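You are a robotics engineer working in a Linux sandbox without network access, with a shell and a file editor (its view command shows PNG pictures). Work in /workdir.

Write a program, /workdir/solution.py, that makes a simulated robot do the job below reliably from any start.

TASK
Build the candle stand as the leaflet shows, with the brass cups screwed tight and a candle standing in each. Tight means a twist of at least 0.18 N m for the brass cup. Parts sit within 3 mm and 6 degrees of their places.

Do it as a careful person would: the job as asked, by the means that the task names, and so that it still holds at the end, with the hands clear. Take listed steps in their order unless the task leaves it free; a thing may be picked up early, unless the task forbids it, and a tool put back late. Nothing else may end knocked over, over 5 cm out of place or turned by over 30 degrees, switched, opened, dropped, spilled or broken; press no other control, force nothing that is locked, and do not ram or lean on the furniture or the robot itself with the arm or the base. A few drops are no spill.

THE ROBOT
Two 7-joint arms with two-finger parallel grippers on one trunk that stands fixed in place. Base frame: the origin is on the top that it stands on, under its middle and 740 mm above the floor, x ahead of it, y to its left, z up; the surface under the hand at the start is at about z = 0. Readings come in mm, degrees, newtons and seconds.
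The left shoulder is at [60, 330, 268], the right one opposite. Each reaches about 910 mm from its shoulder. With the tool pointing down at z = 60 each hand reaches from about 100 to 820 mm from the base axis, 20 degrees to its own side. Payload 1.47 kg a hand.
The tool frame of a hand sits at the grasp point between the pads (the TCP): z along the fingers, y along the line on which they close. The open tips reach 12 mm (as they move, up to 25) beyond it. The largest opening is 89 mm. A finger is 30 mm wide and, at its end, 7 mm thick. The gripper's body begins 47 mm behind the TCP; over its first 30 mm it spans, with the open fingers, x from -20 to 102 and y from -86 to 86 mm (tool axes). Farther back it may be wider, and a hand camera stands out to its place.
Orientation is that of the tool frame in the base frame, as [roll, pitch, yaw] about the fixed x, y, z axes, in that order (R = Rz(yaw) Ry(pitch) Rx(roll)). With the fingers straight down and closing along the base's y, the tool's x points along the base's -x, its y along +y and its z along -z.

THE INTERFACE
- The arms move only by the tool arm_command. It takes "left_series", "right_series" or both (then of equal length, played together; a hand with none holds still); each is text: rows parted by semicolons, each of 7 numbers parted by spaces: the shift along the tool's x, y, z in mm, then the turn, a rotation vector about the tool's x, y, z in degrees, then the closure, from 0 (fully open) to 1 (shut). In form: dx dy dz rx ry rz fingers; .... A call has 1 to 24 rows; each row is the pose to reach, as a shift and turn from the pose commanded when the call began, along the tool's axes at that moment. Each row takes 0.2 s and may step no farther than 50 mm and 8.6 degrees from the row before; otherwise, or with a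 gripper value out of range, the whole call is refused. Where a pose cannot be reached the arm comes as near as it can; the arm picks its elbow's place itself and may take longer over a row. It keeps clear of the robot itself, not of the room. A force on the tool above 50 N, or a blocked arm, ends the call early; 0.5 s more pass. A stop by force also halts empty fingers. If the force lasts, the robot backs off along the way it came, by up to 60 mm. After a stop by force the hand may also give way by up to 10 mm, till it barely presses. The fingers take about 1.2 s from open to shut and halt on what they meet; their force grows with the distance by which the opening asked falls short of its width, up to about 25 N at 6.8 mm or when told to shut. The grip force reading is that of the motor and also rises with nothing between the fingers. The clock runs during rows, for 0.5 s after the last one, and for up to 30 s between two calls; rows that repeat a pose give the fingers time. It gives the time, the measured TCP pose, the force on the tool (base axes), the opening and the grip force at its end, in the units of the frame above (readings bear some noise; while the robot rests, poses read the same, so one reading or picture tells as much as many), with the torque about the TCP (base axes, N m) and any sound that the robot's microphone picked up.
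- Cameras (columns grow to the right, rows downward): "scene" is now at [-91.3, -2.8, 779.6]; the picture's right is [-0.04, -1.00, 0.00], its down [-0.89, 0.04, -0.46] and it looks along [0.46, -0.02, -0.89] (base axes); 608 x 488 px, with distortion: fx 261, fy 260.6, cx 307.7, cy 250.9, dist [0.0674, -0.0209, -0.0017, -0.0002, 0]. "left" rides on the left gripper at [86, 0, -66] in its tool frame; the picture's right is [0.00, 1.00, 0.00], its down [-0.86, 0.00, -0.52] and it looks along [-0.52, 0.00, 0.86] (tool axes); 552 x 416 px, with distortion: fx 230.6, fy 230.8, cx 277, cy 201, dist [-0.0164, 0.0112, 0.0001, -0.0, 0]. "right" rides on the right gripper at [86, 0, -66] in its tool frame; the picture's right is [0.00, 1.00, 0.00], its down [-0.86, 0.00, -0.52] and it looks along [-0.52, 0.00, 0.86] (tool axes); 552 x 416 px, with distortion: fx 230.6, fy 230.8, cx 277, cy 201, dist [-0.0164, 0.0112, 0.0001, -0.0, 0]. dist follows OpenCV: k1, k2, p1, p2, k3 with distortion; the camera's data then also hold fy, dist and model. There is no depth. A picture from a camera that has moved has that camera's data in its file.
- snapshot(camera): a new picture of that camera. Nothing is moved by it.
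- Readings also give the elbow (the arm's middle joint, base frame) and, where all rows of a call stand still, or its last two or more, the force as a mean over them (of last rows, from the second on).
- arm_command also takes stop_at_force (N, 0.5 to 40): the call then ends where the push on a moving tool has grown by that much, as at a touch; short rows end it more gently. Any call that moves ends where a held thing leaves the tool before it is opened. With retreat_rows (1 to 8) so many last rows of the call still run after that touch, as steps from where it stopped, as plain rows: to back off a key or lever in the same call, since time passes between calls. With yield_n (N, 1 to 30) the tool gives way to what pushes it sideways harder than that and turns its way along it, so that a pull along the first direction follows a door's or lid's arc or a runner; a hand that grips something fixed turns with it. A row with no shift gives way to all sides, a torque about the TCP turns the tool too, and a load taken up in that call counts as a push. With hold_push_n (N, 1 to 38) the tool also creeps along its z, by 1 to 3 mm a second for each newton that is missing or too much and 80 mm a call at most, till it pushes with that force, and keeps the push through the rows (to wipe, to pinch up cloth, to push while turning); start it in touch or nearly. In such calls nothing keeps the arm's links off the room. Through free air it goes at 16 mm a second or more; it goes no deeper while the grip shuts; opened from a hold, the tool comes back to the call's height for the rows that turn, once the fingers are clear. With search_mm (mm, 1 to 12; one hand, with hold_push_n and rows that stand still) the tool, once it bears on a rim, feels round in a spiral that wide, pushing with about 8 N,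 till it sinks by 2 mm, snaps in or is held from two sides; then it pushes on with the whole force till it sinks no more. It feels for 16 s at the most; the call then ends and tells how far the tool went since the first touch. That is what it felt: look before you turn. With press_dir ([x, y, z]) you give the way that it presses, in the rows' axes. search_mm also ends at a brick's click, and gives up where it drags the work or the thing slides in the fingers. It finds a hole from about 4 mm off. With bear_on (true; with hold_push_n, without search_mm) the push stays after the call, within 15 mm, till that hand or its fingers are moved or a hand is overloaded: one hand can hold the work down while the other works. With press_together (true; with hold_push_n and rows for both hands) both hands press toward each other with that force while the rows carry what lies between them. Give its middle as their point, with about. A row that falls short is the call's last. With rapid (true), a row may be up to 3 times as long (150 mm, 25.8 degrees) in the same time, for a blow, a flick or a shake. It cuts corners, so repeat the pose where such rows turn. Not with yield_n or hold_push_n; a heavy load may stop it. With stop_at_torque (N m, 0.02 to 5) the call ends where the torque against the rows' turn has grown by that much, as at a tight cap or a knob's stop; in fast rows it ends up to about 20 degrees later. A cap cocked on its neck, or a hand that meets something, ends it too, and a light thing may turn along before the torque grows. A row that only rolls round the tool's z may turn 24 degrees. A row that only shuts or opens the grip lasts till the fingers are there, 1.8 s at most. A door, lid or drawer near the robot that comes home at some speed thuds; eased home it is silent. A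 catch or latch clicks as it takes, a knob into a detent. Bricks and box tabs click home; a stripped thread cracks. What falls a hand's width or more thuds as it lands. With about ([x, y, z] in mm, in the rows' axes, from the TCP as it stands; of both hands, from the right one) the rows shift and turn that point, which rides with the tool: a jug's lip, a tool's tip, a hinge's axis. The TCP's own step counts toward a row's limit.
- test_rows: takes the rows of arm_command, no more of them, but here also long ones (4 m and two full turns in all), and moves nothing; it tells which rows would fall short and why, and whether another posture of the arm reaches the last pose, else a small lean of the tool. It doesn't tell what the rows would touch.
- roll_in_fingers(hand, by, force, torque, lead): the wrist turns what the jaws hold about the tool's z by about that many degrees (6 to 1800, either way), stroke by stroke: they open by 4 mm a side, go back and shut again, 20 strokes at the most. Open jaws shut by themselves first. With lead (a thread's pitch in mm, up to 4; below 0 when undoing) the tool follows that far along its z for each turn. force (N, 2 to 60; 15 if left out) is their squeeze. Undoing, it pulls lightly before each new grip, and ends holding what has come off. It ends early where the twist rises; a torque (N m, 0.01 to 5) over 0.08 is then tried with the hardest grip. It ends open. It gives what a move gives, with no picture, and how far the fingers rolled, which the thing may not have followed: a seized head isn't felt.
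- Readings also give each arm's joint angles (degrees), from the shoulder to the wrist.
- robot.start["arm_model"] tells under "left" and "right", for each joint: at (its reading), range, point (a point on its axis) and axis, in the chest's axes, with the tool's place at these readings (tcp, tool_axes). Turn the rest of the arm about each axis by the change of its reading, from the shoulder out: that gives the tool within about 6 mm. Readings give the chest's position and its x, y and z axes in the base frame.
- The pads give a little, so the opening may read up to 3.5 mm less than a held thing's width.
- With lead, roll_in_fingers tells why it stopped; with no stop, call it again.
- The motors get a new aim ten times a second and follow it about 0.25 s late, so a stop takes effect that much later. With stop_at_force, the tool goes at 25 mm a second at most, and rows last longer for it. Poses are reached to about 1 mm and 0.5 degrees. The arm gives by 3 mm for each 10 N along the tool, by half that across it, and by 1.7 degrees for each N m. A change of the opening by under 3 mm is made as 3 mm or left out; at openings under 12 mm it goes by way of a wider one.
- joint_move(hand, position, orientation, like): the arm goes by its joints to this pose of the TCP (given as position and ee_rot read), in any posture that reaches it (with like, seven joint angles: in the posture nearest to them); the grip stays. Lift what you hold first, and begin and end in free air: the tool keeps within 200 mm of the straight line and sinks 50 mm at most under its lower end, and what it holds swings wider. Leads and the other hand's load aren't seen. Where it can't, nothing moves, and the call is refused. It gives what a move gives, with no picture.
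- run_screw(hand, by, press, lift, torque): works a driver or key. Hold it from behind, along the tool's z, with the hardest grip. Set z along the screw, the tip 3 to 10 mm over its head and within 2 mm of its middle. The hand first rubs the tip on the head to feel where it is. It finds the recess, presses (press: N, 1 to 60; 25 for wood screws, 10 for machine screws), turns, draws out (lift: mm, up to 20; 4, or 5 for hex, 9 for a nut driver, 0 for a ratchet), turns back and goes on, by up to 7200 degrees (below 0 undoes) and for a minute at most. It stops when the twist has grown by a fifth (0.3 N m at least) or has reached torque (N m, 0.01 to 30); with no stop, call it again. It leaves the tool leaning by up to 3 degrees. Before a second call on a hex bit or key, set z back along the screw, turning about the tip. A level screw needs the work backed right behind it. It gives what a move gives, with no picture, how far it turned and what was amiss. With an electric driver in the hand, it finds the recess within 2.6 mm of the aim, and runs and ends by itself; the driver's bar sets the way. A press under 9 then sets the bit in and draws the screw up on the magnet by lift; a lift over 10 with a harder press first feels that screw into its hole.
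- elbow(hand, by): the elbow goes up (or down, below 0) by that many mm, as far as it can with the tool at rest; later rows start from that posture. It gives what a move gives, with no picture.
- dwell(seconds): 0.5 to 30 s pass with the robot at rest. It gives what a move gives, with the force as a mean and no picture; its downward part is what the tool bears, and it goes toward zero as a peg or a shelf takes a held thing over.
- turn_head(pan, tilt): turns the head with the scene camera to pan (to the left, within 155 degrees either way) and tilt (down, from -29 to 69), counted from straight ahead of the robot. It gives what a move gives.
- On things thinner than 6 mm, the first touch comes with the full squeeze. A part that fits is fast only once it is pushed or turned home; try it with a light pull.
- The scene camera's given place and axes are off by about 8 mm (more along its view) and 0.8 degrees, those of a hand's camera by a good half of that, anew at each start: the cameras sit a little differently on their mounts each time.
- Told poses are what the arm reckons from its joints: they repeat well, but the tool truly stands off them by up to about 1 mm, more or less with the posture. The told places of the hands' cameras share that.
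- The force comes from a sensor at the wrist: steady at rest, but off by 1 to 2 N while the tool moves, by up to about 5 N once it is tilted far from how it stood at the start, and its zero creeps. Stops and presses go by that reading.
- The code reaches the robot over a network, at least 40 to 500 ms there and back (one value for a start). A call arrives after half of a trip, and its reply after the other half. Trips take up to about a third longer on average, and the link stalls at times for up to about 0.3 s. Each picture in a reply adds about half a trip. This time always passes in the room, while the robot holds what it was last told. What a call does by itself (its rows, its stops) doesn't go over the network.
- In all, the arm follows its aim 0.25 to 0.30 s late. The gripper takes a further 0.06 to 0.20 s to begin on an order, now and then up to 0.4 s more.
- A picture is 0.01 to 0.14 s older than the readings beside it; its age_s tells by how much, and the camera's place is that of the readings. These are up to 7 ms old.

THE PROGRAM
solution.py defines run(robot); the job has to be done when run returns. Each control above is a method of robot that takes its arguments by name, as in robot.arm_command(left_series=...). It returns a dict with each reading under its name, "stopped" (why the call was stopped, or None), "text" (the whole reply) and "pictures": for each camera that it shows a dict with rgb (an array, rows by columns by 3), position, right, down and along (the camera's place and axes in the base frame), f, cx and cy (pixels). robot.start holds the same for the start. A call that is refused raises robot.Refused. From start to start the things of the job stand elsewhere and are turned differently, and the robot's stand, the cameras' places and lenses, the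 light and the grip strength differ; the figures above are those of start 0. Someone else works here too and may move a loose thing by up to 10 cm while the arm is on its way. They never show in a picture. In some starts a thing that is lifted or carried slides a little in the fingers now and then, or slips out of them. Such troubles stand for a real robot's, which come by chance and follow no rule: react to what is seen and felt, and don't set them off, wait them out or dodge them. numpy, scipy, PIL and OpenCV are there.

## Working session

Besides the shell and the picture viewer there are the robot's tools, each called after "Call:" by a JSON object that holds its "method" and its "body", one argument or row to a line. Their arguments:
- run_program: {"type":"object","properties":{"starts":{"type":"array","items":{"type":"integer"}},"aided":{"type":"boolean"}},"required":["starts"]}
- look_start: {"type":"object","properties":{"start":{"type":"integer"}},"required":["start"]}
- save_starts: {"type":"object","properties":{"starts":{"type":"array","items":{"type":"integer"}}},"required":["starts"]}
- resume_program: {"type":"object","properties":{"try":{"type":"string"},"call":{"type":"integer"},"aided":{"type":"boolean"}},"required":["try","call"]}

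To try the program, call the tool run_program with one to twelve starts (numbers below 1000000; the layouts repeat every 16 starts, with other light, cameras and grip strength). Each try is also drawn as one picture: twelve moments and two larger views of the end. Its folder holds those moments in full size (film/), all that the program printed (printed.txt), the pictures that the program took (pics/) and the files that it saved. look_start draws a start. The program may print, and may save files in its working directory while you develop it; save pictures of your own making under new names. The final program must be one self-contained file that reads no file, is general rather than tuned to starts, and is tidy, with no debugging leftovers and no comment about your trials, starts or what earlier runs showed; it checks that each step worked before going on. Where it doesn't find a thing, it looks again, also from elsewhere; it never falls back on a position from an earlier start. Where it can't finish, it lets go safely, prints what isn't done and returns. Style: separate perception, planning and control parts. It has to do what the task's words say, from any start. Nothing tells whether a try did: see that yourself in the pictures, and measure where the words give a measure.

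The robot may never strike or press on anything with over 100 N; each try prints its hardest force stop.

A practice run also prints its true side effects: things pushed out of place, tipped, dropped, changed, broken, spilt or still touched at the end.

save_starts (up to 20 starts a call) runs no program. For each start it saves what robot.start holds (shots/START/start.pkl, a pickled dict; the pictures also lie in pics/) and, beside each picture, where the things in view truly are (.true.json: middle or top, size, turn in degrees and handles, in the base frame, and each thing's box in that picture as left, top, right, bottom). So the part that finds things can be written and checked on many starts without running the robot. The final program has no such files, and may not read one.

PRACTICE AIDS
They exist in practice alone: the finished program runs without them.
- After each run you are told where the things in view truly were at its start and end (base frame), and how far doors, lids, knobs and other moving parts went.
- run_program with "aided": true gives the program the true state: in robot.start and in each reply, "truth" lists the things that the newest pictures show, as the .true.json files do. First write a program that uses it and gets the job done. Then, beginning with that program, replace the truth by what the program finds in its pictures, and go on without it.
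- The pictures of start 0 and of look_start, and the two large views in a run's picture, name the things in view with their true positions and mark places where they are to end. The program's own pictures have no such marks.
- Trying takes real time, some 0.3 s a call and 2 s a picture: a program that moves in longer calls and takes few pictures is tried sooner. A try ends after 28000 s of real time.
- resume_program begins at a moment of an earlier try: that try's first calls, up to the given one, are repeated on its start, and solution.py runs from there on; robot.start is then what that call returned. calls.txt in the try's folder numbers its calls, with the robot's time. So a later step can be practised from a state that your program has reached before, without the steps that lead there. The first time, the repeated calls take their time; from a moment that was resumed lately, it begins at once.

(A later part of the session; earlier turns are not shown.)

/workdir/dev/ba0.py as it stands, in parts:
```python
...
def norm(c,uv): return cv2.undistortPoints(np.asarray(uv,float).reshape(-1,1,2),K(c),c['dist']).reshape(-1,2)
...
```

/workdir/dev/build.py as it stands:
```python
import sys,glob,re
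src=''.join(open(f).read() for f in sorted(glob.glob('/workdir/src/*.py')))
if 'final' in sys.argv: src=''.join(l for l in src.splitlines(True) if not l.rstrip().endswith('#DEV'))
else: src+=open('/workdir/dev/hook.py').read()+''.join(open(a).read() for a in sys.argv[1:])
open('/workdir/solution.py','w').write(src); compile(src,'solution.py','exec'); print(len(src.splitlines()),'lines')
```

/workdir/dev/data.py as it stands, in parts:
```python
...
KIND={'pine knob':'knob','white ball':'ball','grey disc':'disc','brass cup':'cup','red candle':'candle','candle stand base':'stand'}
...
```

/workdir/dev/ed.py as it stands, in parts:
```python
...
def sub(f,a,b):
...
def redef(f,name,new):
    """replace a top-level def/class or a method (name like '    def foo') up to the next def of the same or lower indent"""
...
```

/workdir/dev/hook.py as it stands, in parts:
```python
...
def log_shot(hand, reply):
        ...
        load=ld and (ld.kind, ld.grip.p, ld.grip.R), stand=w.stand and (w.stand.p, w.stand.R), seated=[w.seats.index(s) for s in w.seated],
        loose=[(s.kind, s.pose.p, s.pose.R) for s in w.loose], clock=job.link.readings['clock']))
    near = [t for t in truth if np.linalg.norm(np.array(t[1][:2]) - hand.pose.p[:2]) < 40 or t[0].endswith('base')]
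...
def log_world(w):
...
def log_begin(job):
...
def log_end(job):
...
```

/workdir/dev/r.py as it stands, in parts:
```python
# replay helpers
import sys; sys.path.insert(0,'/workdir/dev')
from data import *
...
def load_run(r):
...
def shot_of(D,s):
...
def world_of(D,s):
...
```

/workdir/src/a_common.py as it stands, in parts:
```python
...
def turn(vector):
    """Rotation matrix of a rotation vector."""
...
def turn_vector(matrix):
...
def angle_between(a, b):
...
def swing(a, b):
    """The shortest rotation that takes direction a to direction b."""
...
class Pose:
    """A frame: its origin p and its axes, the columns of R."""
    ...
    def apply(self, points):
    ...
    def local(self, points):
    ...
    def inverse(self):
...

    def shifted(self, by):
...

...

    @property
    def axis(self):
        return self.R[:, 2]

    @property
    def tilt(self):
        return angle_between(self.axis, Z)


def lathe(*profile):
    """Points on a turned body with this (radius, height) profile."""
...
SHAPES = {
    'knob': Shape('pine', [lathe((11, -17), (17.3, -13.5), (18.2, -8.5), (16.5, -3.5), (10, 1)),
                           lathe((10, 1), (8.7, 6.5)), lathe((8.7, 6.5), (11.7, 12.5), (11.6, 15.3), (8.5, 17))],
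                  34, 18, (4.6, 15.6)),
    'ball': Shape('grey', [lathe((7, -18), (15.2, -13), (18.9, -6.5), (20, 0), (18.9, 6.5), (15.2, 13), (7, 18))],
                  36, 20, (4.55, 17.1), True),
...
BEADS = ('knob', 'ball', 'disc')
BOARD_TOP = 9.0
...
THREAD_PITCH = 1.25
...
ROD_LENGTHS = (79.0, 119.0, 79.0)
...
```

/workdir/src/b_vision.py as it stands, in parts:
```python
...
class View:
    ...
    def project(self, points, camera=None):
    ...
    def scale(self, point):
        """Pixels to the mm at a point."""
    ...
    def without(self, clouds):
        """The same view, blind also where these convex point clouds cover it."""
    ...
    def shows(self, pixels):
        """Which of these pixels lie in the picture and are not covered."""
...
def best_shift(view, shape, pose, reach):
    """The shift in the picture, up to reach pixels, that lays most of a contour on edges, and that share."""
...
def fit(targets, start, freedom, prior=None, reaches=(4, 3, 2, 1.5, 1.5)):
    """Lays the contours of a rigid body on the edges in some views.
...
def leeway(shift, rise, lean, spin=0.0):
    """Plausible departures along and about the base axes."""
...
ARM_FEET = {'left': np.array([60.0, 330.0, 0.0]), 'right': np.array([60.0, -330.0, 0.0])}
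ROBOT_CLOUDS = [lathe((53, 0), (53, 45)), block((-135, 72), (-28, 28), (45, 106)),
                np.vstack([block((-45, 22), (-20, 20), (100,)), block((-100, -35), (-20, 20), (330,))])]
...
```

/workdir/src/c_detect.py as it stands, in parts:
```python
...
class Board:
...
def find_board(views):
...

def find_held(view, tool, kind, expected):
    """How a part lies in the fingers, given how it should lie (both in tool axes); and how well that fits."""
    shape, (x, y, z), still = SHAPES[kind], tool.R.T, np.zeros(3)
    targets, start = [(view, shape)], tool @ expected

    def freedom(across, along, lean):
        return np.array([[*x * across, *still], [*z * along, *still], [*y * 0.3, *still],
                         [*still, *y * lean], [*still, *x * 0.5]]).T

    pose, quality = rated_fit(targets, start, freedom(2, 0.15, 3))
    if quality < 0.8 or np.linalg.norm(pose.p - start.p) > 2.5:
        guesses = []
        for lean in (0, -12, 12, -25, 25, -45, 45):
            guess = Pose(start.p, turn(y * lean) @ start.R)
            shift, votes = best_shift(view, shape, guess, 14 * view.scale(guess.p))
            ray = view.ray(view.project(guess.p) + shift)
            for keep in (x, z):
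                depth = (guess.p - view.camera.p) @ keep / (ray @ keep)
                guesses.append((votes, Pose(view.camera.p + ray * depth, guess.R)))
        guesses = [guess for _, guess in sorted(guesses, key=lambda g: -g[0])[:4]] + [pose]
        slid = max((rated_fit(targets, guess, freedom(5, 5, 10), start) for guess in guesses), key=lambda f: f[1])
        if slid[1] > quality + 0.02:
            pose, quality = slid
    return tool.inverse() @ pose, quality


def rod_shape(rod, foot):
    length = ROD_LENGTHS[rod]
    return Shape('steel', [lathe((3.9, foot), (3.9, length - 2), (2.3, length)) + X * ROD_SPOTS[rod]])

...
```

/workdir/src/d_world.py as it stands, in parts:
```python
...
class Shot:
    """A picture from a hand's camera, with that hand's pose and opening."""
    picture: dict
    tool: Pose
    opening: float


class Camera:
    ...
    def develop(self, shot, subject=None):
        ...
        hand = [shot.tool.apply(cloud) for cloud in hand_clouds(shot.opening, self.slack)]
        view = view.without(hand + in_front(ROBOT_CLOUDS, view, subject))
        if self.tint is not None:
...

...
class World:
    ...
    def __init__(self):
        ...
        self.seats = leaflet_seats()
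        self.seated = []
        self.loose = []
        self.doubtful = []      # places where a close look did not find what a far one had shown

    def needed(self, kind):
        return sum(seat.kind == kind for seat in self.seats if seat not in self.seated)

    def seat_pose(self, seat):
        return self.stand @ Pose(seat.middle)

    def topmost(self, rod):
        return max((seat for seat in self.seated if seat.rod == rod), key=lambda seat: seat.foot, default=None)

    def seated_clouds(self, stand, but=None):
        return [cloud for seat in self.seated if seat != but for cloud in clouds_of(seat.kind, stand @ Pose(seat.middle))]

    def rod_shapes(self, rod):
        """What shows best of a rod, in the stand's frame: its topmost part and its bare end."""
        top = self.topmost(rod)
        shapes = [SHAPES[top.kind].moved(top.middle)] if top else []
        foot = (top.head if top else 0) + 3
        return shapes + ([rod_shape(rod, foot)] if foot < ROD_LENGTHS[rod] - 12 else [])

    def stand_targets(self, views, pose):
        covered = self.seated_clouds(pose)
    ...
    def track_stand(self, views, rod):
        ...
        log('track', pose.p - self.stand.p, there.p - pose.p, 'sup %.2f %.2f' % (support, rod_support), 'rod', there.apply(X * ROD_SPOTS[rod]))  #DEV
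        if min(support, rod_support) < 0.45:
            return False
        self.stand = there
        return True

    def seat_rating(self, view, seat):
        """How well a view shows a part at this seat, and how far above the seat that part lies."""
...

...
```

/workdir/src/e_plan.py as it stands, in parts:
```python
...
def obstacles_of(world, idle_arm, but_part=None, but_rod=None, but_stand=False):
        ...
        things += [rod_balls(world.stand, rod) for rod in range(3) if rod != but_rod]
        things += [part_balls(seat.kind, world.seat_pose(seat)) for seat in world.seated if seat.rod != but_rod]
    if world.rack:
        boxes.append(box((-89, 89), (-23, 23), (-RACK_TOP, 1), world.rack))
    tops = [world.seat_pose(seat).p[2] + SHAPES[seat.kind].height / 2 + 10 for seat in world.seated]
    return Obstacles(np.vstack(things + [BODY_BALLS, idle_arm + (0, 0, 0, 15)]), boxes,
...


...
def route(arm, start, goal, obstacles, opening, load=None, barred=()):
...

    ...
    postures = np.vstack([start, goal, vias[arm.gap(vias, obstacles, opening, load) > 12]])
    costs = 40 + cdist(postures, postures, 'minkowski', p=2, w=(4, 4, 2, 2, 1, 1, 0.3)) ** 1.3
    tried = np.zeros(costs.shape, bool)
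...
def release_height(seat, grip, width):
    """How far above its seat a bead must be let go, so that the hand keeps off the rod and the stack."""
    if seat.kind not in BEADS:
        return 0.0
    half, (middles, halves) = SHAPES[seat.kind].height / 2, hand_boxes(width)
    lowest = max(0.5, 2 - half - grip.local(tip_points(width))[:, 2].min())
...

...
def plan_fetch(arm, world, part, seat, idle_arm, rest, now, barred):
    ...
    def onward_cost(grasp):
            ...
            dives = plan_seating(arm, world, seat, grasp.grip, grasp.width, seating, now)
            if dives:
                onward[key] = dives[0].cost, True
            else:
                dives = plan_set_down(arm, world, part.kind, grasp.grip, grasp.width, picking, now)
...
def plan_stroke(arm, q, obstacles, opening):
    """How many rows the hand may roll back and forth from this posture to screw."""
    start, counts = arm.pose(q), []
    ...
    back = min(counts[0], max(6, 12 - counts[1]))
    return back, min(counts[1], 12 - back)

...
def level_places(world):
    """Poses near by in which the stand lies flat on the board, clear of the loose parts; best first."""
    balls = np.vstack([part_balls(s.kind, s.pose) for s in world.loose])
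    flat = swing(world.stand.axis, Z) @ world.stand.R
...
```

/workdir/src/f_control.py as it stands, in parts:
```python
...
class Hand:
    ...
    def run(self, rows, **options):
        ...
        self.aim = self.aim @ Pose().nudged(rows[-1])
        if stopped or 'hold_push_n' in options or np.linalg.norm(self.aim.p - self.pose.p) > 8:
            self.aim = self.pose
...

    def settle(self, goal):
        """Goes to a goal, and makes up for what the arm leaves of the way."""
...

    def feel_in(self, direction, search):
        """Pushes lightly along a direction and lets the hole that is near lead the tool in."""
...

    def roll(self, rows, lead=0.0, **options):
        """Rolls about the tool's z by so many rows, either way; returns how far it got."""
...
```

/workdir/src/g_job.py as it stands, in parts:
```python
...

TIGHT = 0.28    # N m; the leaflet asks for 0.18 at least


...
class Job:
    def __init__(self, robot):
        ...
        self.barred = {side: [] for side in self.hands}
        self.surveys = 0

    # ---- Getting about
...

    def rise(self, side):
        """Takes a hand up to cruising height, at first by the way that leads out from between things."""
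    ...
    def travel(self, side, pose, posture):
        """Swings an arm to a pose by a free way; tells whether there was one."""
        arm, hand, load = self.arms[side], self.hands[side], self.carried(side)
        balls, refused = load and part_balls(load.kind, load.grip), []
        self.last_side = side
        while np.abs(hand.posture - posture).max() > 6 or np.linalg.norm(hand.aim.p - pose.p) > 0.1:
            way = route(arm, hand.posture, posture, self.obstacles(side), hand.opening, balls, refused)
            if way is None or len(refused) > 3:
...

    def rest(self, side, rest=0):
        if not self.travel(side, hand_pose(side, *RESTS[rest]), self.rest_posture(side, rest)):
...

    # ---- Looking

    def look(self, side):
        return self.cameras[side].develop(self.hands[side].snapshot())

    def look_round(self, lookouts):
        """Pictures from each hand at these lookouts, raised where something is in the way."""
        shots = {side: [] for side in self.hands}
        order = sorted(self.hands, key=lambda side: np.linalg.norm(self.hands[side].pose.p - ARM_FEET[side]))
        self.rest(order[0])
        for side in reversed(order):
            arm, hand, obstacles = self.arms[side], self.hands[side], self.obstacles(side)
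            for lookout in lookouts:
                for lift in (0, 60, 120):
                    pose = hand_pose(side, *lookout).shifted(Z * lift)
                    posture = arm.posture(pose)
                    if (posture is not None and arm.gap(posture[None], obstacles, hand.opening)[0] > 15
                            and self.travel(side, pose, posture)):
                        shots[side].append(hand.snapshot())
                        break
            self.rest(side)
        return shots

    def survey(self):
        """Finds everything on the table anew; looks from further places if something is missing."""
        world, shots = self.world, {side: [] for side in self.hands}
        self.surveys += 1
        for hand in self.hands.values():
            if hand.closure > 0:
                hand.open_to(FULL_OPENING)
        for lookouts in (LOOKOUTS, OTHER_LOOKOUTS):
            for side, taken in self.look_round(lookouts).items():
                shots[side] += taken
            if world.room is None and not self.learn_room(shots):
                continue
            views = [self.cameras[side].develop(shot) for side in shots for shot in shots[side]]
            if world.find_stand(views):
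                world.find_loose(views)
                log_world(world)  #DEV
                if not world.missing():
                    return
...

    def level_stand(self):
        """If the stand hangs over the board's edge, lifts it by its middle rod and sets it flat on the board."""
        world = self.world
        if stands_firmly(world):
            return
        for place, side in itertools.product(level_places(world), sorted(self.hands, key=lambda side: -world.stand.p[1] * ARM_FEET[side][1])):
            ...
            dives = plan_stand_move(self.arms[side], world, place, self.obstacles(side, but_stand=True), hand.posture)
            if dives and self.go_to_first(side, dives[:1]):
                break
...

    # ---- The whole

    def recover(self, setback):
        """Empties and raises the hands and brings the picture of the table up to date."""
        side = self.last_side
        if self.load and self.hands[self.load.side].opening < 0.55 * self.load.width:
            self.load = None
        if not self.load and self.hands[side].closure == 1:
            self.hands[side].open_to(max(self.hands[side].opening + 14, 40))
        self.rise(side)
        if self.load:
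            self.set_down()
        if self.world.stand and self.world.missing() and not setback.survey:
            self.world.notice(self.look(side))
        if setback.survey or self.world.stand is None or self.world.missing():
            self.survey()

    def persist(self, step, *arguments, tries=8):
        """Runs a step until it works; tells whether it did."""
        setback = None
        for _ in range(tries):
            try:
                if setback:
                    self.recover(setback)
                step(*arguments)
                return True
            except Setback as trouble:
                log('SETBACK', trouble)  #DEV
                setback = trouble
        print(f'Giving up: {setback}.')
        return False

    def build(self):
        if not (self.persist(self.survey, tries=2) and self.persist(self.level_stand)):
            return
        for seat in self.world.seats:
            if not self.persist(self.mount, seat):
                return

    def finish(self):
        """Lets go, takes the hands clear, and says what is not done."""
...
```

```bash
cd /workdir; python3 - <<'EOF'
import sys; sys.path.insert(0,'/workdir/dev')
from ed import *
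sub('e',"costs = 40 + cdist(postures, postures, 'minkowski', p=2, w=(4, 4, 2, 2, 1, 1, 0.3)) ** 1.3","costs = 120 + cdist(postures, postures, 'minkowski', p=2, w=(4, 4, 2, 2, 1, 1, 0.3)) ** 1.15")
redef('c','def find_held','''
def find_held(view, tool, kind, expected):
    """How a part lies in the fingers, given how it should lie (both in tool axes); and how well that fits."""
    view = copy.copy(view)
    view.shade = 0.35   # no shadow falls along the outline of a part in the air
    shape, (x, y, z), still = SHAPES[kind], tool.R.T, np.zeros(3)
    targets, start = [(view, shape)], tool @ expected

    def freedom(across, along, lean):
        return np.array([[*x * across, *still], [*z * along, *still], [*y * 0.3, *still],
                         [*still, *y * lean], [*still, *x * 0.5]]).T

    pose, quality = rated_fit(targets, start, freedom(2, 0.15, 3))
    moved = np.linalg.norm(pose.p - start.p) > 2.2
    if quality < 0.8 or moved:
        guesses = []
        for lean in (0, -12, 12, -25, 25, -45, 45):
            guess = Pose(start.p, turn(y * lean) @ start.R)
            shift, votes = best_shift(view, shape, guess, 14 * view.scale(guess.p))
            ray = view.ray(view.project(guess.p) + shift)
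            for keep in (x, z):
                depth = (guess.p - view.camera.p) @ keep / (ray @ keep)
                guesses.append((votes, Pose(view.camera.p + ray * depth, guess.R)))
        guesses = [guess for _, guess in sorted(guesses, key=lambda g: -g[0])[:4]] + [pose]
        slid = max((rated_fit(targets, guess, freedom(5, 5, 10), start) for guess in guesses), key=lambda f: f[1])
        if slid[1] > quality + (0.0 if moved else 0.08):
            pose, quality = slid
    return tool.inverse() @ pose, quality
''')
sub('d','''    """A picture from a hand's camera, with that hand's pose and opening."""
    picture: dict
    tool: Pose
    opening: float
''','''    """A picture from a hand's camera, with that hand's pose and opening, and clouds that cover what it holds."""
    picture: dict
    tool: Pose
    opening: float
    load: list = field(default_factory=list)
''')
sub('d',"view.without(hand + in_front(","view.without(hand + shot.load + in_front(")
sub('d','''        self.seated = []
        self.loose = []
''','''        self.seated = []
        self.rider = None       # how far above its seat the next part is, if it is on its rod but not done with
        self.in_hand = False    # whether the next part is being carried
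        self.loose = []
''')
redef('d','    def needed','''
    @property
    def next_seat(self):
        return next((seat for seat in self.seats if seat not in self.seated), None)

    def needed(self, kind):
        """How many parts of a kind must still lie loose."""
        under_way = self.next_seat if self.in_hand or self.rider is not None else None
        return sum(seat.kind == kind for seat in self.seats if seat not in self.seated and seat != under_way)
''')
redef('d','    def seated_clouds','''
    def on_stand(self, stand):
        """The seats whose parts are on the stand, each with that part's pose."""
        found = [(seat, stand @ Pose(seat.middle)) for seat in self.seated]
        if self.rider is not None:
            found.append((self.next_seat, stand @ Pose(self.next_seat.middle + Z * self.rider)))
        return found

    def seated_clouds(self, stand):
        return [cloud for seat, pose in self.on_stand(stand) for cloud in clouds_of(seat.kind, pose)]
''')
redef('d','    def topmost','')
redef('d','    def rod_shapes','''
    def rod_shapes(self, rod):
        """What shows best of a rod, in the stand's frame: its topmost part and its bare end."""
        stack = [(seat.kind, pose.p) for seat, pose in self.on_stand(Pose()) if seat.rod == rod]
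        shapes = [SHAPES[kind].moved(middle) for kind, middle in stack[-1:]]
        foot = 3 + max((shape.cloud[:, 2].max() for shape in shapes), default=0)
        return shapes + ([rod_shape(rod, foot)] if foot < ROD_LENGTHS[rod] - 12 else [])
''')
sub('d','''        if min(support, rod_support) < 0.45:
            return False
        self.stand = there
        return True
''','''        if support < 0.45:
            return False
        self.stand = there if rod_support > 0.4 else pose
        return True
''')
redef('d','    def seat_rating','''
    def height_on_rod(self, views, seat):
        """How far above this seat the views show a part on its rod, or None if they show none."""
        shape, home = SHAPES[seat.kind], self.seat_pose(seat)
        others = [cloud for other, pose in self.on_stand(self.stand) if other.rod != seat.rod
                  for cloud in clouds_of(other.kind, pose)]
        views = [view.without(in_front(others, view, home.p)) for view in views]
        views = [view for view in views if view.shows(view.project(home.apply(shape.cloud))).mean() > 0.4]
        targets = [(view, shape) for view in sorted(views, key=lambda view: -view.scale(home.p))[:3]]
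        slide = np.c_[leeway(0.15, 0, 0), np.r_[home.axis * 3, 0, 0, 0]]
        best, height = 0.5, None
        for start in np.arange(0, seat.entry, 4.0) if targets else ():
            pose, quality = rated_fit(targets, home.shifted(home.axis * start), slide)
            if start == 0: log('rod-check', seat, 'q %.2f h %.1f' % (quality, (pose.p - home.p) @ home.axis))  #DEV
            if quality > best:
                best, height = quality, float((pose.p - home.p) @ home.axis)
            if best > 0.7:
                break
        log('  best q %.2f' % best, height)  #DEV
        return height if height is None or height > -3 else None
''')
sub('e',"things += [part_balls(seat.kind, world.seat_pose(seat)) for seat in world.seated if seat.rod != but_rod]","things += [part_balls(seat.kind, pose) for seat, pose in world.on_stand(world.stand) if seat.rod != but_rod]")
sub('e',"tops = [world.seat_pose(seat).p[2] + SHAPES[seat.kind].height / 2 + 10 for seat in world.seated]","tops = [pose.p[2] + SHAPES[seat.kind].height / 2 + 10 for seat, pose in world.on_stand(world.stand or Pose())]")

# control
sub('f',"if stopped or 'hold_push_n' in options or np.linalg.norm(self.aim.p - self.pose.p) > 8:","if stopped or 'yield_n' in options or np.linalg.norm(self.aim.p - self.pose.p) > 8:")
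redef('f','    def settle','')
redef('f','    def feel_in','''
    def stir(self, down, radius, rows):
        """Presses lightly down while the tool spirals out and back, so that a hole near by can take the part."""
        across, steps = swing(Z, -down), np.arange(1, rows + 1)
        reach = radius * np.minimum(1, steps / 3) * (steps < rows)
        shifts = np.c_[reach * np.cos(steps * np.pi / 4), reach * np.sin(steps * np.pi / 4), 0 * steps] @ across.T
        self.run(np.c_[shifts @ self.aim.R, np.zeros((rows, 3))], hold_push_n=3, yield_n=2,
                 press_dir=(down @ self.aim.R).tolist())
''')
redef('f','    def roll','''
    def roll(self, angle, sink, **options):
        """Rolls about the tool's z and goes along it; returns how far it rolled and why it was stopped, or None."""
        before, count = self.aim, int(np.ceil(abs(angle) / STROKE_STEP))
        stopped = self.run(np.outer(np.arange(1, count + 1) / count, (0, 0, sink, 0, 0, angle)), **options)
        if stopped:
            angle = np.sign(angle) * ((np.sign(angle) * turn_vector(before.R.T @ self.aim.R)[2] + 30) % 360 - 30)
        return angle, stopped
''')
sub('e','''"""How many rows the hand may roll back and forth from this posture to screw."""''','''"""How far the hand may roll back and forth from this posture to screw."""''')
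sub('e',"return back, min(counts[1], 12 - back)","return STROKE_STEP * back, STROKE_STEP * min(counts[1], 12 - back)")
s=open('/workdir/src/g_job.py').read()
head=s[:s.index('    # ---- Looking')]
open('/workdir/src/g_job.py','w').write(head+'''    # ---- Looking

    def snapshot(self, side):
        shot, load = self.hands[side].snapshot(), self.carried(side)
        if load:
            shot.load = clouds_of(load.kind, shot.tool @ load.grip)
        return shot

    def look(self, side, subject=None):
        return self.cameras[side].develop(self.snapshot(side), subject)

    def look_round(self, lookouts):
        """Pictures from each hand at these lookouts, raised where something is in the way."""
        shots = {side: [] for side in self.hands}
        order = sorted(self.hands, key=lambda side: np.linalg.norm(self.hands[side].pose.p - ARM_FEET[side]))
        self.rest(order[0])
        for side in reversed(order):
            arm, hand, obstacles = self.arms[side], self.hands[side], self.obstacles(side)
            for lookout in lookouts:
                for lift in (0, 60, 120):
                    pose = hand_pose(side, *lookout).shifted(Z * lift)
                    posture = arm.posture(pose)
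                    if (posture is not None and arm.gap(posture[None], obstacles, hand.opening, self.load_balls(side))[0] > 15
                            and self.travel(side, pose, posture)):
                        shots[side].append(self.snapshot(side))
                        break
            self.rest(side)
        return shots

    def survey(self):
        """Finds everything on the table anew; looks from further places if something is missing."""
        world, shots = self.world, {side: [] for side in self.hands}
        for side, hand in self.hands.items():
            if hand.closure > 0 and not self.carried(side):
                hand.open_to(FULL_OPENING)
        for lookouts in (LOOKOUTS, OTHER_LOOKOUTS):
            for side, taken in self.look_round(lookouts).items():
                shots[side] += taken
            if world.room is None and not self.learn_room(shots):
                continue
            views = [self.cameras[side].develop(shot) for side in shots for shot in shots[side]]
            if world.find_stand(views):
                if not self.load:
                    world.rider = world.height_on_rod(views, world.next_seat)
                world.find_loose(views)
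                log_world(world)  #DEV
                if not world.missing():
                    return
        if world.stand is None:
            raise Setback('the stand was not found', survey=True)

    def learn_room(self, shots):
        """Calibrates the cameras and finds the board and the walls; tells whether that worked."""
        def views():
            return [self.cameras[side].develop(shot) for side in shots for shot in shots[side]]

        for side, camera in self.cameras.items():
            camera.balance(shots[side])
        board = find_board(views())
        if board is None or not all([camera.calibrate(shots[side], board) for side, camera in self.cameras.items()]):
            return False
        log('mounts', *[c.mount for c in self.cameras.values()])  #DEV
        self.world.board = find_board(views())
        self.world.room = find_room(views(), self.world.board)
        return True

    def check_load(self):
        """Makes sure that the part is still in the fingers."""
        load = self.load
        if abs(self.hands[load.side].opening - load.width) > 0.45 * load.width:
            self.hold(None)
            raise Setback(f'the {load.kind} slipped out of the fingers')

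    def look_at_load(self):
        """Finds how the part lies in the fingers; returns the view of what is behind it."""
        load, hand = self.load, self.hands[self.load.side]
        self.check_load()
        view = self.cameras[load.side].develop(hand.snapshot(), hand.pose.p)
        grip, quality = find_held(view, hand.pose, load.kind, load.grip)
        log('held', load.kind, grip.p, grip.p - load.grip.p, 'pitch %.1f/%.1f q %.2f' % (pitch_of(load.grip), pitch_of(grip), quality), 'at', hand.pose.apply(grip.p), 'w', hand.opening, load.width)  #DEV
        if quality > 0.45:
            load.grip = grip
        return view.without(clouds_of(load.kind, hand.pose @ load.grip))

    def look_at_part(self, side, part, goal):
        """Checks that a part and its surroundings are as planned for; returns the dive, made to fit."""
        world, hand, before = self.world, self.hands[side], part.pose
        view = self.look(side, part.pose.p)
        there = world.refit(view, part)
        if not there:
            world.forget(part)
        world.notice(view.without(ROBOT_CLOUDS))
        if not there:
            raise Setback(f'the {part.kind} is not where it was')
        goal = off_ground(world.board, part.pose @ before.inverse() @ goal, hand.opening - 18)
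        dive, = plan_dives(self.arms[side], [goal], way_to(part.kind, goal), self.obstacles(side, but_part=part),
                           hand.opening, hang_of(part.kind), hand.posture, margin=0.0)
        if dive is None:
            raise Setback(f'something is in the way of the {part.kind}')
        return dive

    def check_stand(self, views, rod):
        if not self.world.track_stand(views, rod):
            raise Setback('the stand is not where it was', survey=True)

    def look_at_rod(self, side, seat):
        """Finds whether a part is on the rod of this seat, and how high."""
        world = self.world
        view = self.look(side, world.seat_pose(seat).p)
        self.check_stand([view], seat.rod)
        world.rider = world.height_on_rod([view], seat)

    # ---- Fetching

    def hold(self, load):
        self.load, self.world.in_hand = load, load is not None

    def choose_fetch(self, seat):
        world = self.world
        for rest in range(len(RESTS)):
            plans = []
            for side, arm in self.arms.items():
                plans += [plan_fetch(arm, world, part, seat, self.resting_arm(other_side(side), rest), rest,
                                     self.hands[side].posture, self.barred[side])
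                          for part in world.loose if part.kind == seat.kind]
            if any(plans):
                return min(filter(None, plans), key=lambda plan: plan.cost + 3 * (1 - plan.part.quality))
        self.barred = {side: [] for side in self.hands}
        raise Setback(f'no {seat.kind} was found that a hand can take', survey=True)

    def take(self, fetch):
        """Picks a loose part up and lifts it."""
        side, part, grasp, hand = fetch.side, fetch.part, fetch.grasp, self.hands[fetch.side]
        log('FETCH', part.kind, part.pose.p, 'tilt %.0f' % part.pose.tilt, side, 'cost %.1f lean %.0f pitch %.0f' % (fetch.cost, angle_between(grasp.tool.axis, -Z), pitch_of(grasp.grip)), grasp.grip.p, fetch.direct)  #DEV
        self.rest(other_side(side), fetch.rest)
        if not self.go_to_first(side, [fetch.dive]):
            self.barred[side].append(grasp.tool)
            raise Setback(f'the {side} hand cannot get at the {part.kind} that way')
        hand.open_to(grasp.opening)
        dive = self.look_at_part(side, part, grasp.tool)
        hand.move(dive.near)
        dive = self.look_at_part(side, part, dive.goal)
        try:
            if np.linalg.norm(dive.near.p - hand.aim.p) > 2:
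                hand.move(dive.near)
            hand.move(dive.goal, step=5, stop_at_force=6)
            hand.shut()
            if abs(hand.opening - grasp.width + 1) > 3.5:
                hand.open_to(grasp.opening)
                raise Setback(f'the fingers did not close properly on the {part.kind}')
        except Setback:
            self.barred[side].append(grasp.tool)
            raise
        self.world.loose.remove(part)
        self.hold(Load(side, part.kind, gripped(hand.pose, part, grasp.grip), hand.opening))
        hand.move(dive.near, step=14)
        hand.move(dive.hover)
        self.check_load()

    def set_down(self):
        """Puts the part in the hand down on a free place of the board."""
        load, world = self.load, self.world
        side, hand = load.side, self.hands[load.side]
        self.look_at_load()
        self.rise(side)
        dive = self.go_to_first(side, plan_set_down(self.arms[side], world, load.kind, load.grip, load.width,
                                                    self.obstacles(side), hand.posture))
        if dive is None:
            raise Setback(f'there is no place to put the {load.kind} down')
        hand.move(dive.near, step=5, stop_at_force=6)
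        self.check_load()
        hand.glide(dive.goal.shifted(Z * -0.5), step=3, stop_at_force=4)
        part = hand.pose @ load.grip
        hand.open_to(load.width + 16)
        self.hold(None)
        R = np.eye(3) if part.tilt < 15 else swing(Z, part.axis)
        world.loose.append(Sighting(load.kind, world.board.resting(SHAPES[load.kind], part.p, R), 0.9))
        hand.move(dive.near, step=14)
        hand.move(dive.hover)

    def carry_to(self, seat):
        """Brings a part over its seat, by way of the board if it cannot be taken with a fitting grip."""
        for _ in range(4):
            if not self.load:
                self.take(self.choose_fetch(seat))
            load, side = self.load, self.load.side
            dives = plan_seating(self.arms[side], self.world, seat, load.grip, load.width,
                                 self.obstacles(side, but_rod=seat.rod), self.hands[side].posture)
            if self.go_to_first(side, dives):
                return
            self.set_down()
        raise Setback(f'no grip was found with which to seat the {seat.kind}')

    # ---- Seating

    def depth_on(self, seat):
        """How far the part in the hand is down on its rod or in its cup; below 0 while it is above."""
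        home = self.world.seat_pose(seat)
        return seat.entry - float((self.hands[self.load.side].pose.apply(self.load.grip.p) - home.p) @ home.axis)

    def tool_at(self, seat, depth):
        """The pose in which the hand holds its part in line with a seat, at this depth."""
        home = self.world.seat_pose(seat)
        return aligned(self.hands[self.load.side].aim, self.load.grip, home.apply(Z * (seat.entry - depth)), home.axis)

    def sight(self, seat, views):
        """Measures the part in the hand and its rod in one more picture."""
        views.append(self.look_at_load())
        self.check_stand(views[-2:], seat.rod)
        if not can_seat(seat.kind, self.load.grip):
            raise Setback(f'the {seat.kind} has turned in the fingers')

    def engage(self, seat):
        """Gets the part started on its rod or in its cup, feeling for the way in if it catches."""
        load, hand, views = self.load, self.hands[self.load.side], []
        self.sight(seat, views)
        for _ in range(3):
            hand.move(self.tool_at(seat, -LOOK_GAP))
            self.sight(seat, views)
            if not hand.glide(self.tool_at(seat, -3), step=5, stop_at_force=3):
                hand.glide(self.tool_at(seat, ENGAGED + 2), step=1, stop_at_force=3)
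            for radius, rows in ((1.2, 12), (2.3, 14)):
                if self.depth_on(seat) < ENGAGED:
                    log('caught at %.1f' % self.depth_on(seat))  #DEV
                    hand.stir(-self.world.stand.axis, radius, rows)
            depth = self.depth_on(seat)
            log('engage %.1f' % depth)  #DEV
            if depth < -1.5:
                load.grip = load.grip.shifted(self.world.stand.axis @ hand.pose.R * depth)
            if depth >= ENGAGED:
                self.sight(seat, [])
                off = self.world.seat_pose(seat).local(hand.pose.apply(load.grip.p))[:2]
                log('off', off)  #DEV
                if np.linalg.norm(off) < 4:
                    return
            self.check_load()
            hand.move(hand.aim.shifted(self.world.stand.axis * (depth + 6)), step=6)
            views = []
        self.set_down()
        raise Setback(f'the {seat} did not go on')

    def lower(self, seat):
        """Slides the part down as far as the hand can go with it, stirring it past where it catches."""
        load, hand, down = self.load, self.hands[self.load.side], -self.world.stand.axis
        goal = seat.entry - release_height(seat, load.grip, load.width)
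        for _ in range(4):
            stopped = hand.glide(hand.aim.shifted(down * (goal - self.depth_on(seat))), step=4 if seat.kind in BEADS else 2,
                                 stop_at_force=4, yield_n=2)
            rest = goal - self.depth_on(seat)
            log('lower: rest %.1f of %.1f' % (rest, goal), bool(stopped))  #DEV
            if rest < (10 if seat.kind in BEADS else 6.5):
                break
            if stopped:
                hand.stir(down, 0.7, 6)

    def regrip(self, seat):
        """Takes hold of the part that is on its rod but not yet home."""
        world, hold = self.world, HOLDS[seat.kind][0]
        grip = pad_grips(hold, 0.0)[0][1].inverse()
        plans = [(dive.cost, side, dive) for side, arm in self.arms.items()
                 for dive in plan_seating(arm, world, seat, grip, hold.width,
                                          obstacles_of(world, self.resting_arm(other_side(side), 0), but_rod=seat.rod),
                                          self.hands[side].posture)[:3]]
        for _, side, dive in sorted(plans, key=lambda plan: plan[0]):
            self.rest(other_side(side))
            if self.go_to_first(side, [dive]):
                break
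        else:
            raise Setback(f'no hand can get at the {seat}')
        hand = self.hands[side]
        hand.open_to(hold.width + 18)
        self.look_at_rod(side, seat)
        if world.rider is None:
            raise Setback(f'there is no {seat}')
        home = world.seat_pose(seat)
        height = max(world.rider + 2, release_height(seat, grip, hold.width))
        hand.move(aligned(hand.aim, grip, home.apply(Z * (seat.entry + LOOK_GAP)), home.axis))
        hand.move(aligned(hand.aim, grip, home.apply(Z * height), home.axis), step=5, stop_at_force=6)
        hand.shut()
        if abs(hand.opening - hold.width + 1) > 4:
            raise Setback(f'the fingers did not close properly on the {seat}')
        self.hold(Load(side, seat.kind, grip.shifted(Z * (height - world.rider)), hand.opening))
        world.rider = None

    def screw(self, side, seat):
        """Runs the cup in the hand down its thread, stroke by stroke, and tightens it."""
        hand, wide = self.hands[side], HOLDS['cup'][0].width + 9
        back, forth = plan_stroke(self.arms[side], hand.posture, self.obstacles(side, but_rod=seat.rod), wide)
        if back + forth < 60:
            raise Setback('there is no room to turn the cup')
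        level, at, snug = hand.aim.p - hand.aim.axis * 1.5, 0.0, False
        hand.run([np.r_[Z * 1.0, 0, 0, 0]])
        for _ in range(int(2500 / (back + forth)) + 2):
            if forth - at > 5:
                angle, snug = hand.roll(forth - at, THREAD_PITCH * (forth - at) / 360, stop_at_torque=0.1)
                at += angle
            log('stroke at %.0f' % at, 'z %.1f' % hand.pose.p[2], hand.reading('ft_force'), hand.reading('torque'), hand.opening, hand.posture.round(), snug and snug[:70])  #DEV
            hand.open_to(wide)
            start = float(np.clip(at, -back, forth - 60)) if snug else -back
            hand.roll(start - at, (level - hand.aim.p) @ hand.aim.axis)
            at, zero = start, hand.twist()
            hand.shut()
            if snug:
                angle, tight = self.tighten(hand, zero)
                at += angle
                if tight:
                    return
        raise Setback('the cup does not come tight')

    @staticmethod
    def tighten(hand, zero):
        """Turns a snug cup on in small steps, pressing the stand down; returns the angle and whether it came tight."""
        angle, _ = hand.roll(3, 3.0)
        while angle < 45:
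            twist = hand.twist() - zero
            log('tighten %.0f %.3f' % (angle, twist), hand.reading('ft_force'), 'lag %.1f' % turn_vector(hand.pose.R.T @ hand.aim.R)[2])  #DEV
            if twist >= TIGHT:
                return angle, True
            angle += hand.roll(3 if twist < 0.2 else 1.5, 0.15)[0]
        return angle, False

    def mount(self, seat):
        """Puts a part in its place on the stand and checks that it is there."""
        world = self.world
        if not self.load and world.rider is None:
            self.level_stand()
        if world.rider is not None and abs(world.rider) < SEATED and seat.kind != 'cup':
            return world.seat_next()
        if world.rider is None:
            self.carry_to(seat)
            self.engage(seat)
        else:
            self.regrip(seat)
        load, side, hand = self.load, self.load.side, self.hands[self.load.side]
        if seat.kind != 'cup':
            self.lower(seat)
        self.hold(None)
        world.rider = 0.0
        if seat.kind == 'cup':
            self.screw(side, seat)
        hand.open_to(load.width + 14)
        axis = world.stand.axis
        top = world.seat_pose(seat).apply(Z * (seat.entry + SHAPES[seat.kind].height / 2))
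        hand.move(hand.aim.shifted(axis * max(0.0, (top - hand.aim.p) @ axis + 35)))
        self.look_at_rod(side, seat)
        if world.rider is None or abs(world.rider) >= SEATED:
            raise Setback(f'the {seat} is not in its place')
        log('SEATED', seat, '%.1f' % world.rider)  #DEV
        world.seat_next()
        self.rise(side)

'''+s[s.index('    def level_stand'):s.index('    # ---- The whole')]+'''    # ---- The whole

    def recover(self, setback):
        """Raises the hand and brings the picture of the table up to date."""
        world, side = self.world, self.last_side
        hand = self.hands[side]
        if self.load and hand.opening < 0.55 * self.load.width:
            self.hold(None)
        if not self.load and hand.closure == 1:
            hand.open_to(max(hand.opening + 14, 50))
        self.rise(side)
        if world.stand and world.missing() and not setback.survey:
            view = self.look(side)
            if not self.load:
                world.rider = world.height_on_rod([view], world.next_seat)
            world.notice(view)
        if setback.survey or world.stand is None or world.missing():
            self.survey()

    def persist(self, step, *arguments, tries=8):
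        """Runs a step until it works; tells whether it did."""
        setback = None
        for _ in range(tries):
            try:
                if setback:
                    self.recover(setback)
                step(*arguments)
                return True
            except Setback as trouble:
                log('SETBACK', trouble)  #DEV
                setback = trouble
        print(f'Giving up: {setback}.')
        return False

    def build(self):
        if self.persist(self.survey, tries=2):
            while self.world.next_seat and self.persist(self.mount, self.world.next_seat):
                pass

    def let_go(self):
        """Puts down what is still held, on the spot if need be, and takes the hands clear."""
        if self.load:
            side, hand = self.load.side, self.hands[self.load.side]
            try:
                self.set_down()
            except Setback:
                hand.glide(hand.aim.shifted(Z * (BOARD_TOP - hand.aim.p[2])), step=5, stop_at_force=4)
                self.hold(None)
        for side in sorted(self.hands, key=lambda side: side != self.last_side):
            hand = self.hands[side]
            try:
                if hand.closure == 1:
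                    hand.open_to(hand.opening + 14)
                self.rise(side)
                self.rest(side)
            except Setback as trouble:
                print(f'Not done: clearing the hands, as {trouble}.')

    def report(self):
        for seat in self.world.seats:
            if seat not in self.world.seated:
                print(f'Not done: the {seat}.')


def run(robot):
    job = Job(robot)
    log_begin(job)  #DEV
    job.build()
    job.let_go()
    job.report()
    log_end(job)  #DEV
''')
sub('g','''TIGHT = 0.28    # N m; the leaflet asks for 0.18 at least
''','''TIGHT = 0.28    # N m; 0.18 is asked for at least
SEATED = 2.5    # how near to its height a part must be seen to count as in its place
ENGAGED = 3.5   # how far a part must sink past its rod's tip or its cup's rim to count as started
''')
sub('g',"        self.surveys = 0\n","")
sub('g','''    def rise(self, side):''','''    def load_balls(self, side):
        load = self.carried(side)
        return load and part_balls(load.kind, load.grip)

    def rise(self, side):''')
sub('g','''        arm, hand, load = self.arms[side], self.hands[side], self.carried(side)
        balls, refused = load and part_balls(load.kind, load.grip), []
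''','''        arm, hand, refused = self.arms[side], self.hands[side], []
''')
sub('g',"hand.opening, balls, refused)","hand.opening, self.load_balls(side), refused)")
sub('g','''    def rest(self, side, rest=0):''','''    def resting_arm(self, side, rest):
        return self.arms[side].balls(self.rest_posture(side, rest)[None], whole=True)[0]

    def rest(self, side, rest=0):''')
sub('g','''        if stands_firmly(world):
            return''','''        if stands_firmly(world) or any(seat.rod == 1 and seat.head > 60 for seat in world.seated):
            return''')
sub('g',"            if dives and self.go_to_first(side, dives[:1]):","            if dives:\n                self.rest(other_side(side))\n            if dives and self.go_to_first(side, dives[:1]):")
sub('d','''    def seat_pose(self, seat):''','''    def seat_next(self):
        self.seated.append(self.next_seat)
        self.rider = None

    def seat_pose(self, seat):''')
sub('e','''    if seat.kind not in BEADS:
        return 0.0
''','''    if seat.kind not in BEADS:
        return -3.0 * (seat.kind == 'candle')
''')
sub('e','''"""How far above its seat a bead must be let go, so that the hand keeps off the rod and the stack."""''','''"""How far above its seat a bead must be let go, so that the hand keeps off the rod and the stack.

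    A candle is lowered till it stands.
    """''')
sub('e',"balls = np.vstack([part_balls(s.kind, s.pose) for s in world.loose])","balls = np.vstack([part_balls(s.kind, s.pose) for s in world.loose] + [BODY_BALLS])")
EOF
sed -i "s/clock=job.link.readings\['clock'\]))/clock=job.link.readings['clock'], rider=w.rider))/" dev/hook.py
python3 dev/build.py; grep -n "def level_stand" -A32 src/g_job.py | head -20; cat > dev/h3.py <<'EOF'
from r import *
VERB=False
for r in sys.argv[1].split(','):
    D=load_run(r); prev=None; out=[]
    for s in D['shots']:
        if not s['stand']: continue
        w=world_of(D,s); seat=w.next_seat
        if seat is None: continue
        tool=Pose(*s['tool']); home=w.seat_pose(seat)
        if np.linalg.norm(tool.p[:2]-home.p[:2])>150: continue
        sh=shot_of(D,s)
        if s['load']: sh.load=clouds_of(s['load'][0],tool@Pose(*s['load'][1:]))
        v=D['cam'][s['side']].develop(sh,home.p); t0=time.time()
        L=[]
        log=lambda *a: L.append(' '.join(map(str,a)))
        h=w.height_on_rod([v],seat)
        T=[t[1] for t in s['truth'] if KIND.get(t[0])==seat.kind and np.linalg.norm(np.array(t[1][:2])-home.p[:2])<5]
        print(r[-7:],s['n'],'L' if s['load'] else '-',' '.join(L),'home z %.0f'%home.p[2],[t[2] for t in T],'%.1fs'%(time.time()-t0))
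EOF
python3 dev/h3.py 007_start0 | cut -c1-150 | head -60
```

```text
2259 lines
439:    def level_stand(self):
440-        """If the stand hangs over the board's edge, lifts it by its middle rod and sets it flat on the board."""
441-        world = self.world
442-        if stands_firmly(world) or any(seat.rod == 1 and seat.head > 60 for seat in world.seated):
443-            return
444-        for place, side in itertools.product(level_places(world), sorted(self.hands, key=lambda side: -world.stand.p[1] * ARM_FEET[side][1])):
445-            hand = self.hands[side]
446-            dives = plan_stand_move(self.arms[side], world, place, self.obstacles(side, but_stand=True), hand.posture)
447-            if dives:
448-                self.rest(other_side(side))
449-            if dives and self.go_to_first(side, dives[:1]):
450-                break
451-        else:
452-            return
453-        log('LEVEL', world.stand.p, place.p, side)  #DEV
454-        grip = world.stand.inverse() @ dives[0].goal
455-        hand.open_to(36)
456-        self.check_stand([self.look(side)], 1)
457-        hand.move(world.stand @ grip.shifted(Z * APPROACH))
458-        hand.move(world.stand @ grip, step=5, stop_at_force=6)
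rod-check knob on the outer rod q 0.00 h -0.4
  best q 0.50 None
_start0 17 L  home z 54 [221.0] 0.2s
rod-check knob on the outer rod q 0.00 h -0.0
  best q 0.50 None
_start0 18 L  home z 54 [158.0] 0.2s
rod-check knob on the outer rod q 0.77 h 0.0
  best q 0.77 0.033064616200760746
_start0 19 -  home z 54 [54.0] 0.0s
rod-check knob on the outer rod q 0.01 h 0.0
  best q 0.50 None
_start0 22 L  home z 54 [220.0] 0.2s
rod-check knob on the outer rod q 0.00 h -0.2
  best q 0.50 None
_start0 23 L  home z 54 [158.0] 0.2s
rod-check knob on the outer rod q 0.72 h -1.2
  best q 0.72 -1.2026444379543046
_start0 24 -  home z 54 [54.0] 0.0s
rod-check knob on the middle rod q 0.01 h -0.4
  best q 0.50 None
_start0 27 L  home z 54 [221.0] 0.2s
rod-check knob on the middle rod q 0.00 h 0.4
  best q 0.50 None
_start0 28 L  home z 54 [198.0] 0.2s
rod-check knob on the middle rod q 0.75 h -0.5
  best q 0.75 -0.45406856775968474
_start0 29 -  home z 54 [54.0] 0.0s
rod-check ball on the outer rod q 0.04 h 0.4
  best q 0.50 None
_start0 32 L  home z 89 [221.0] 0.1s
rod-check ball on the outer rod q 0.05 h -1.2
  best q 0.50 None
_start0 33 L  home z 89 [159.0] 0.1s
rod-check ball on the outer rod q 0.82 h -0.8
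  best q 0.82 -0.8223401259474338
_start0 34 -  home z 89 [89.0] 0.0s
rod-check ball on the outer rod q 0.03 h 3.3
  best q 0.50 None
_start0 37 L  home z 89 [222.0] 0.1s
rod-check ball on the outer rod q 0.04 h -3.8
  best q 0.50 None
_start0 38 L  home z 89 [159.0] 0.1s
rod-check ball on the outer rod q 0.81 h 0.5
  best q 0.81 0.4525207612464042
_start0 39 -  home z 89 [89.0] 0.0s
rod-check disc on the middle rod q 0.03 h 3.7
  best q 0.50 None
_start0 42 L  home z 81 [214.0] 0.1s
rod-check disc on the middle rod q 0.03 h 0.7
  best q 0.50 None
_start0 43 L  home z 81 [192.0] 0.1s
rod-check disc on the middle rod q 0.56 h -1.0
  best q 0.56 -0.5794787075823098
_start0 44 -  home z 81 [81.0] 0.1s
rod-check ball on the middle rod q 0.16 h -1.4
  best q 0.50 None
_start0 47 L  home z 109 [220.0] 0.1s
rod-check ball on the middle rod q 0.15 h 0.9
  best q 0.50 None
_start0 48 L  home z 109 [198.0] 0.1s
```

```bash
cd /workdir; cat > dev/h3.py <<'EOF'
from r import *
VERB=False
for r in sys.argv[1].split(','):
    D=load_run(r); prev=None; out=[]
    for s in D['shots']:
        if not s['stand']: continue
        w=world_of(D,s); seat=w.next_seat
        if seat is None: continue
        tool=Pose(*s['tool']); home=w.seat_pose(seat)
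        if np.linalg.norm(tool.p[:2]-home.p[:2])>150: continue
        sh=shot_of(D,s)
        if s['load']: sh.load=clouds_of(s['load'][0],tool@Pose(*s['load'][1:]))
        v=D['cam'][s['side']].develop(sh,home.p); t0=time.time()
        T=[t[1] for t in s['truth'] if KIND.get(t[0])==seat.kind and np.linalg.norm(np.array(t[1][:2])-home.p[:2])<5 and abs(t[1][2]-home.p[2])<10]
        res=[]
        for shade in (0.12,0.3):
            v.shade=shade; L=[]
            log=lambda *a: L.append(' '.join(map(str,a)))
            h=w.height_on_rod([v],seat); res.append((L[0].split('rod')[-1] if len(L)>1 else '')+' -> '+str(h and round(h,1)))
        if T or any('None' not in x for x in res) or any('q 0.3' in x or 'q 0.4' in x for x in res): print(r[-7:],s['n'],'L' if s['load'] else '-',seat.kind,*res,'true',[round(t[2]-home.p[2]) for t in T])
EOF
python3 dev/h3.py 007_start0,007_start4,007_start1 | cut -c1-150 | head -70
```

```text
rod-check knob on the outer rod q 0.00 h -0.4
  best q 0.50 None
rod-check knob on the outer rod q 0.00 h -0.3
  best q 0.50 None
rod-check knob on the outer rod q 0.00 h -0.0
  best q 0.50 None
rod-check knob on the outer rod q 0.00 h -1.2
  best q 0.50 None
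rod-check knob on the outer rod q 0.77 h 0.0
  best q 0.77 0.033064616200760746
rod-check knob on the outer rod q 0.78 h -0.0
  best q 0.78 -0.00767263771641098
_start0 19 - knob  -> 0.0  -> -0.0 true [0]
rod-check knob on the outer rod q 0.01 h 0.0
  best q 0.50 None
rod-check knob on the outer rod q 0.01 h 0.7
  best q 0.50 None
rod-check knob on the outer rod q 0.00 h -0.2
  best q 0.50 None
rod-check knob on the outer rod q 0.00 h 0.3
  best q 0.50 None
rod-check knob on the outer rod q 0.72 h -1.2
  best q 0.72 -1.2026444379543046
rod-check knob on the outer rod q 0.74 h -1.3
  best q 0.74 -1.2591455267999048
_start0 24 - knob  -> -1.2  -> -1.3 true [0]
rod-check knob on the middle rod q 0.01 h -0.4
  best q 0.50 None
rod-check knob on the middle rod q 0.01 h -0.5
  best q 0.50 None
rod-check knob on the middle rod q 0.00 h 0.4
  best q 0.50 None
rod-check knob on the middle rod q 0.00 h 0.4
  best q 0.50 None
rod-check knob on the middle rod q 0.75 h -0.5
  best q 0.75 -0.45406856775968474
rod-check knob on the middle rod q 0.75 h -0.6
  best q 0.75 -0.592672889017053
_start0 29 - knob  -> -0.5  -> -0.6 true [0]
rod-check ball on the outer rod q 0.04 h 0.4
  best q 0.50 None
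rod-check ball on the outer rod q 0.06 h -0.2
  best q 0.50 None
rod-check ball on the outer rod q 0.05 h -1.2
  best q 0.50 None
rod-check ball on the outer rod q 0.07 h -1.2
  best q 0.50 None
rod-check ball on the outer rod q 0.82 h -0.8
  best q 0.82 -0.8223401259474338
rod-check ball on the outer rod q 0.81 h -0.8
  best q 0.81 -0.8241233899427696
_start0 34 - ball  -> -0.8  -> -0.8 true [0]
rod-check ball on the outer rod q 0.03 h 3.3
  best q 0.50 None
rod-check ball on the outer rod q 0.05 h 3.4
  best q 0.50 None
rod-check ball on the outer rod q 0.04 h -3.8
  best q 0.50 None
rod-check ball on the outer rod q 0.06 h -3.7
  best q 0.50 None
rod-check ball on the outer rod q 0.81 h 0.5
  best q 0.81 0.4525207612464042
rod-check ball on the outer rod q 0.81 h 0.4
  best q 0.81 0.40072373784654713
_start0 39 - ball  -> 0.5  -> 0.4 true [0]
rod-check disc on the middle rod q 0.03 h 3.7
  best q 0.50 None
rod-check disc on the middle rod q 0.04 h 3.5
  best q 0.50 None
rod-check disc on the middle rod q 0.03 h 0.7
```

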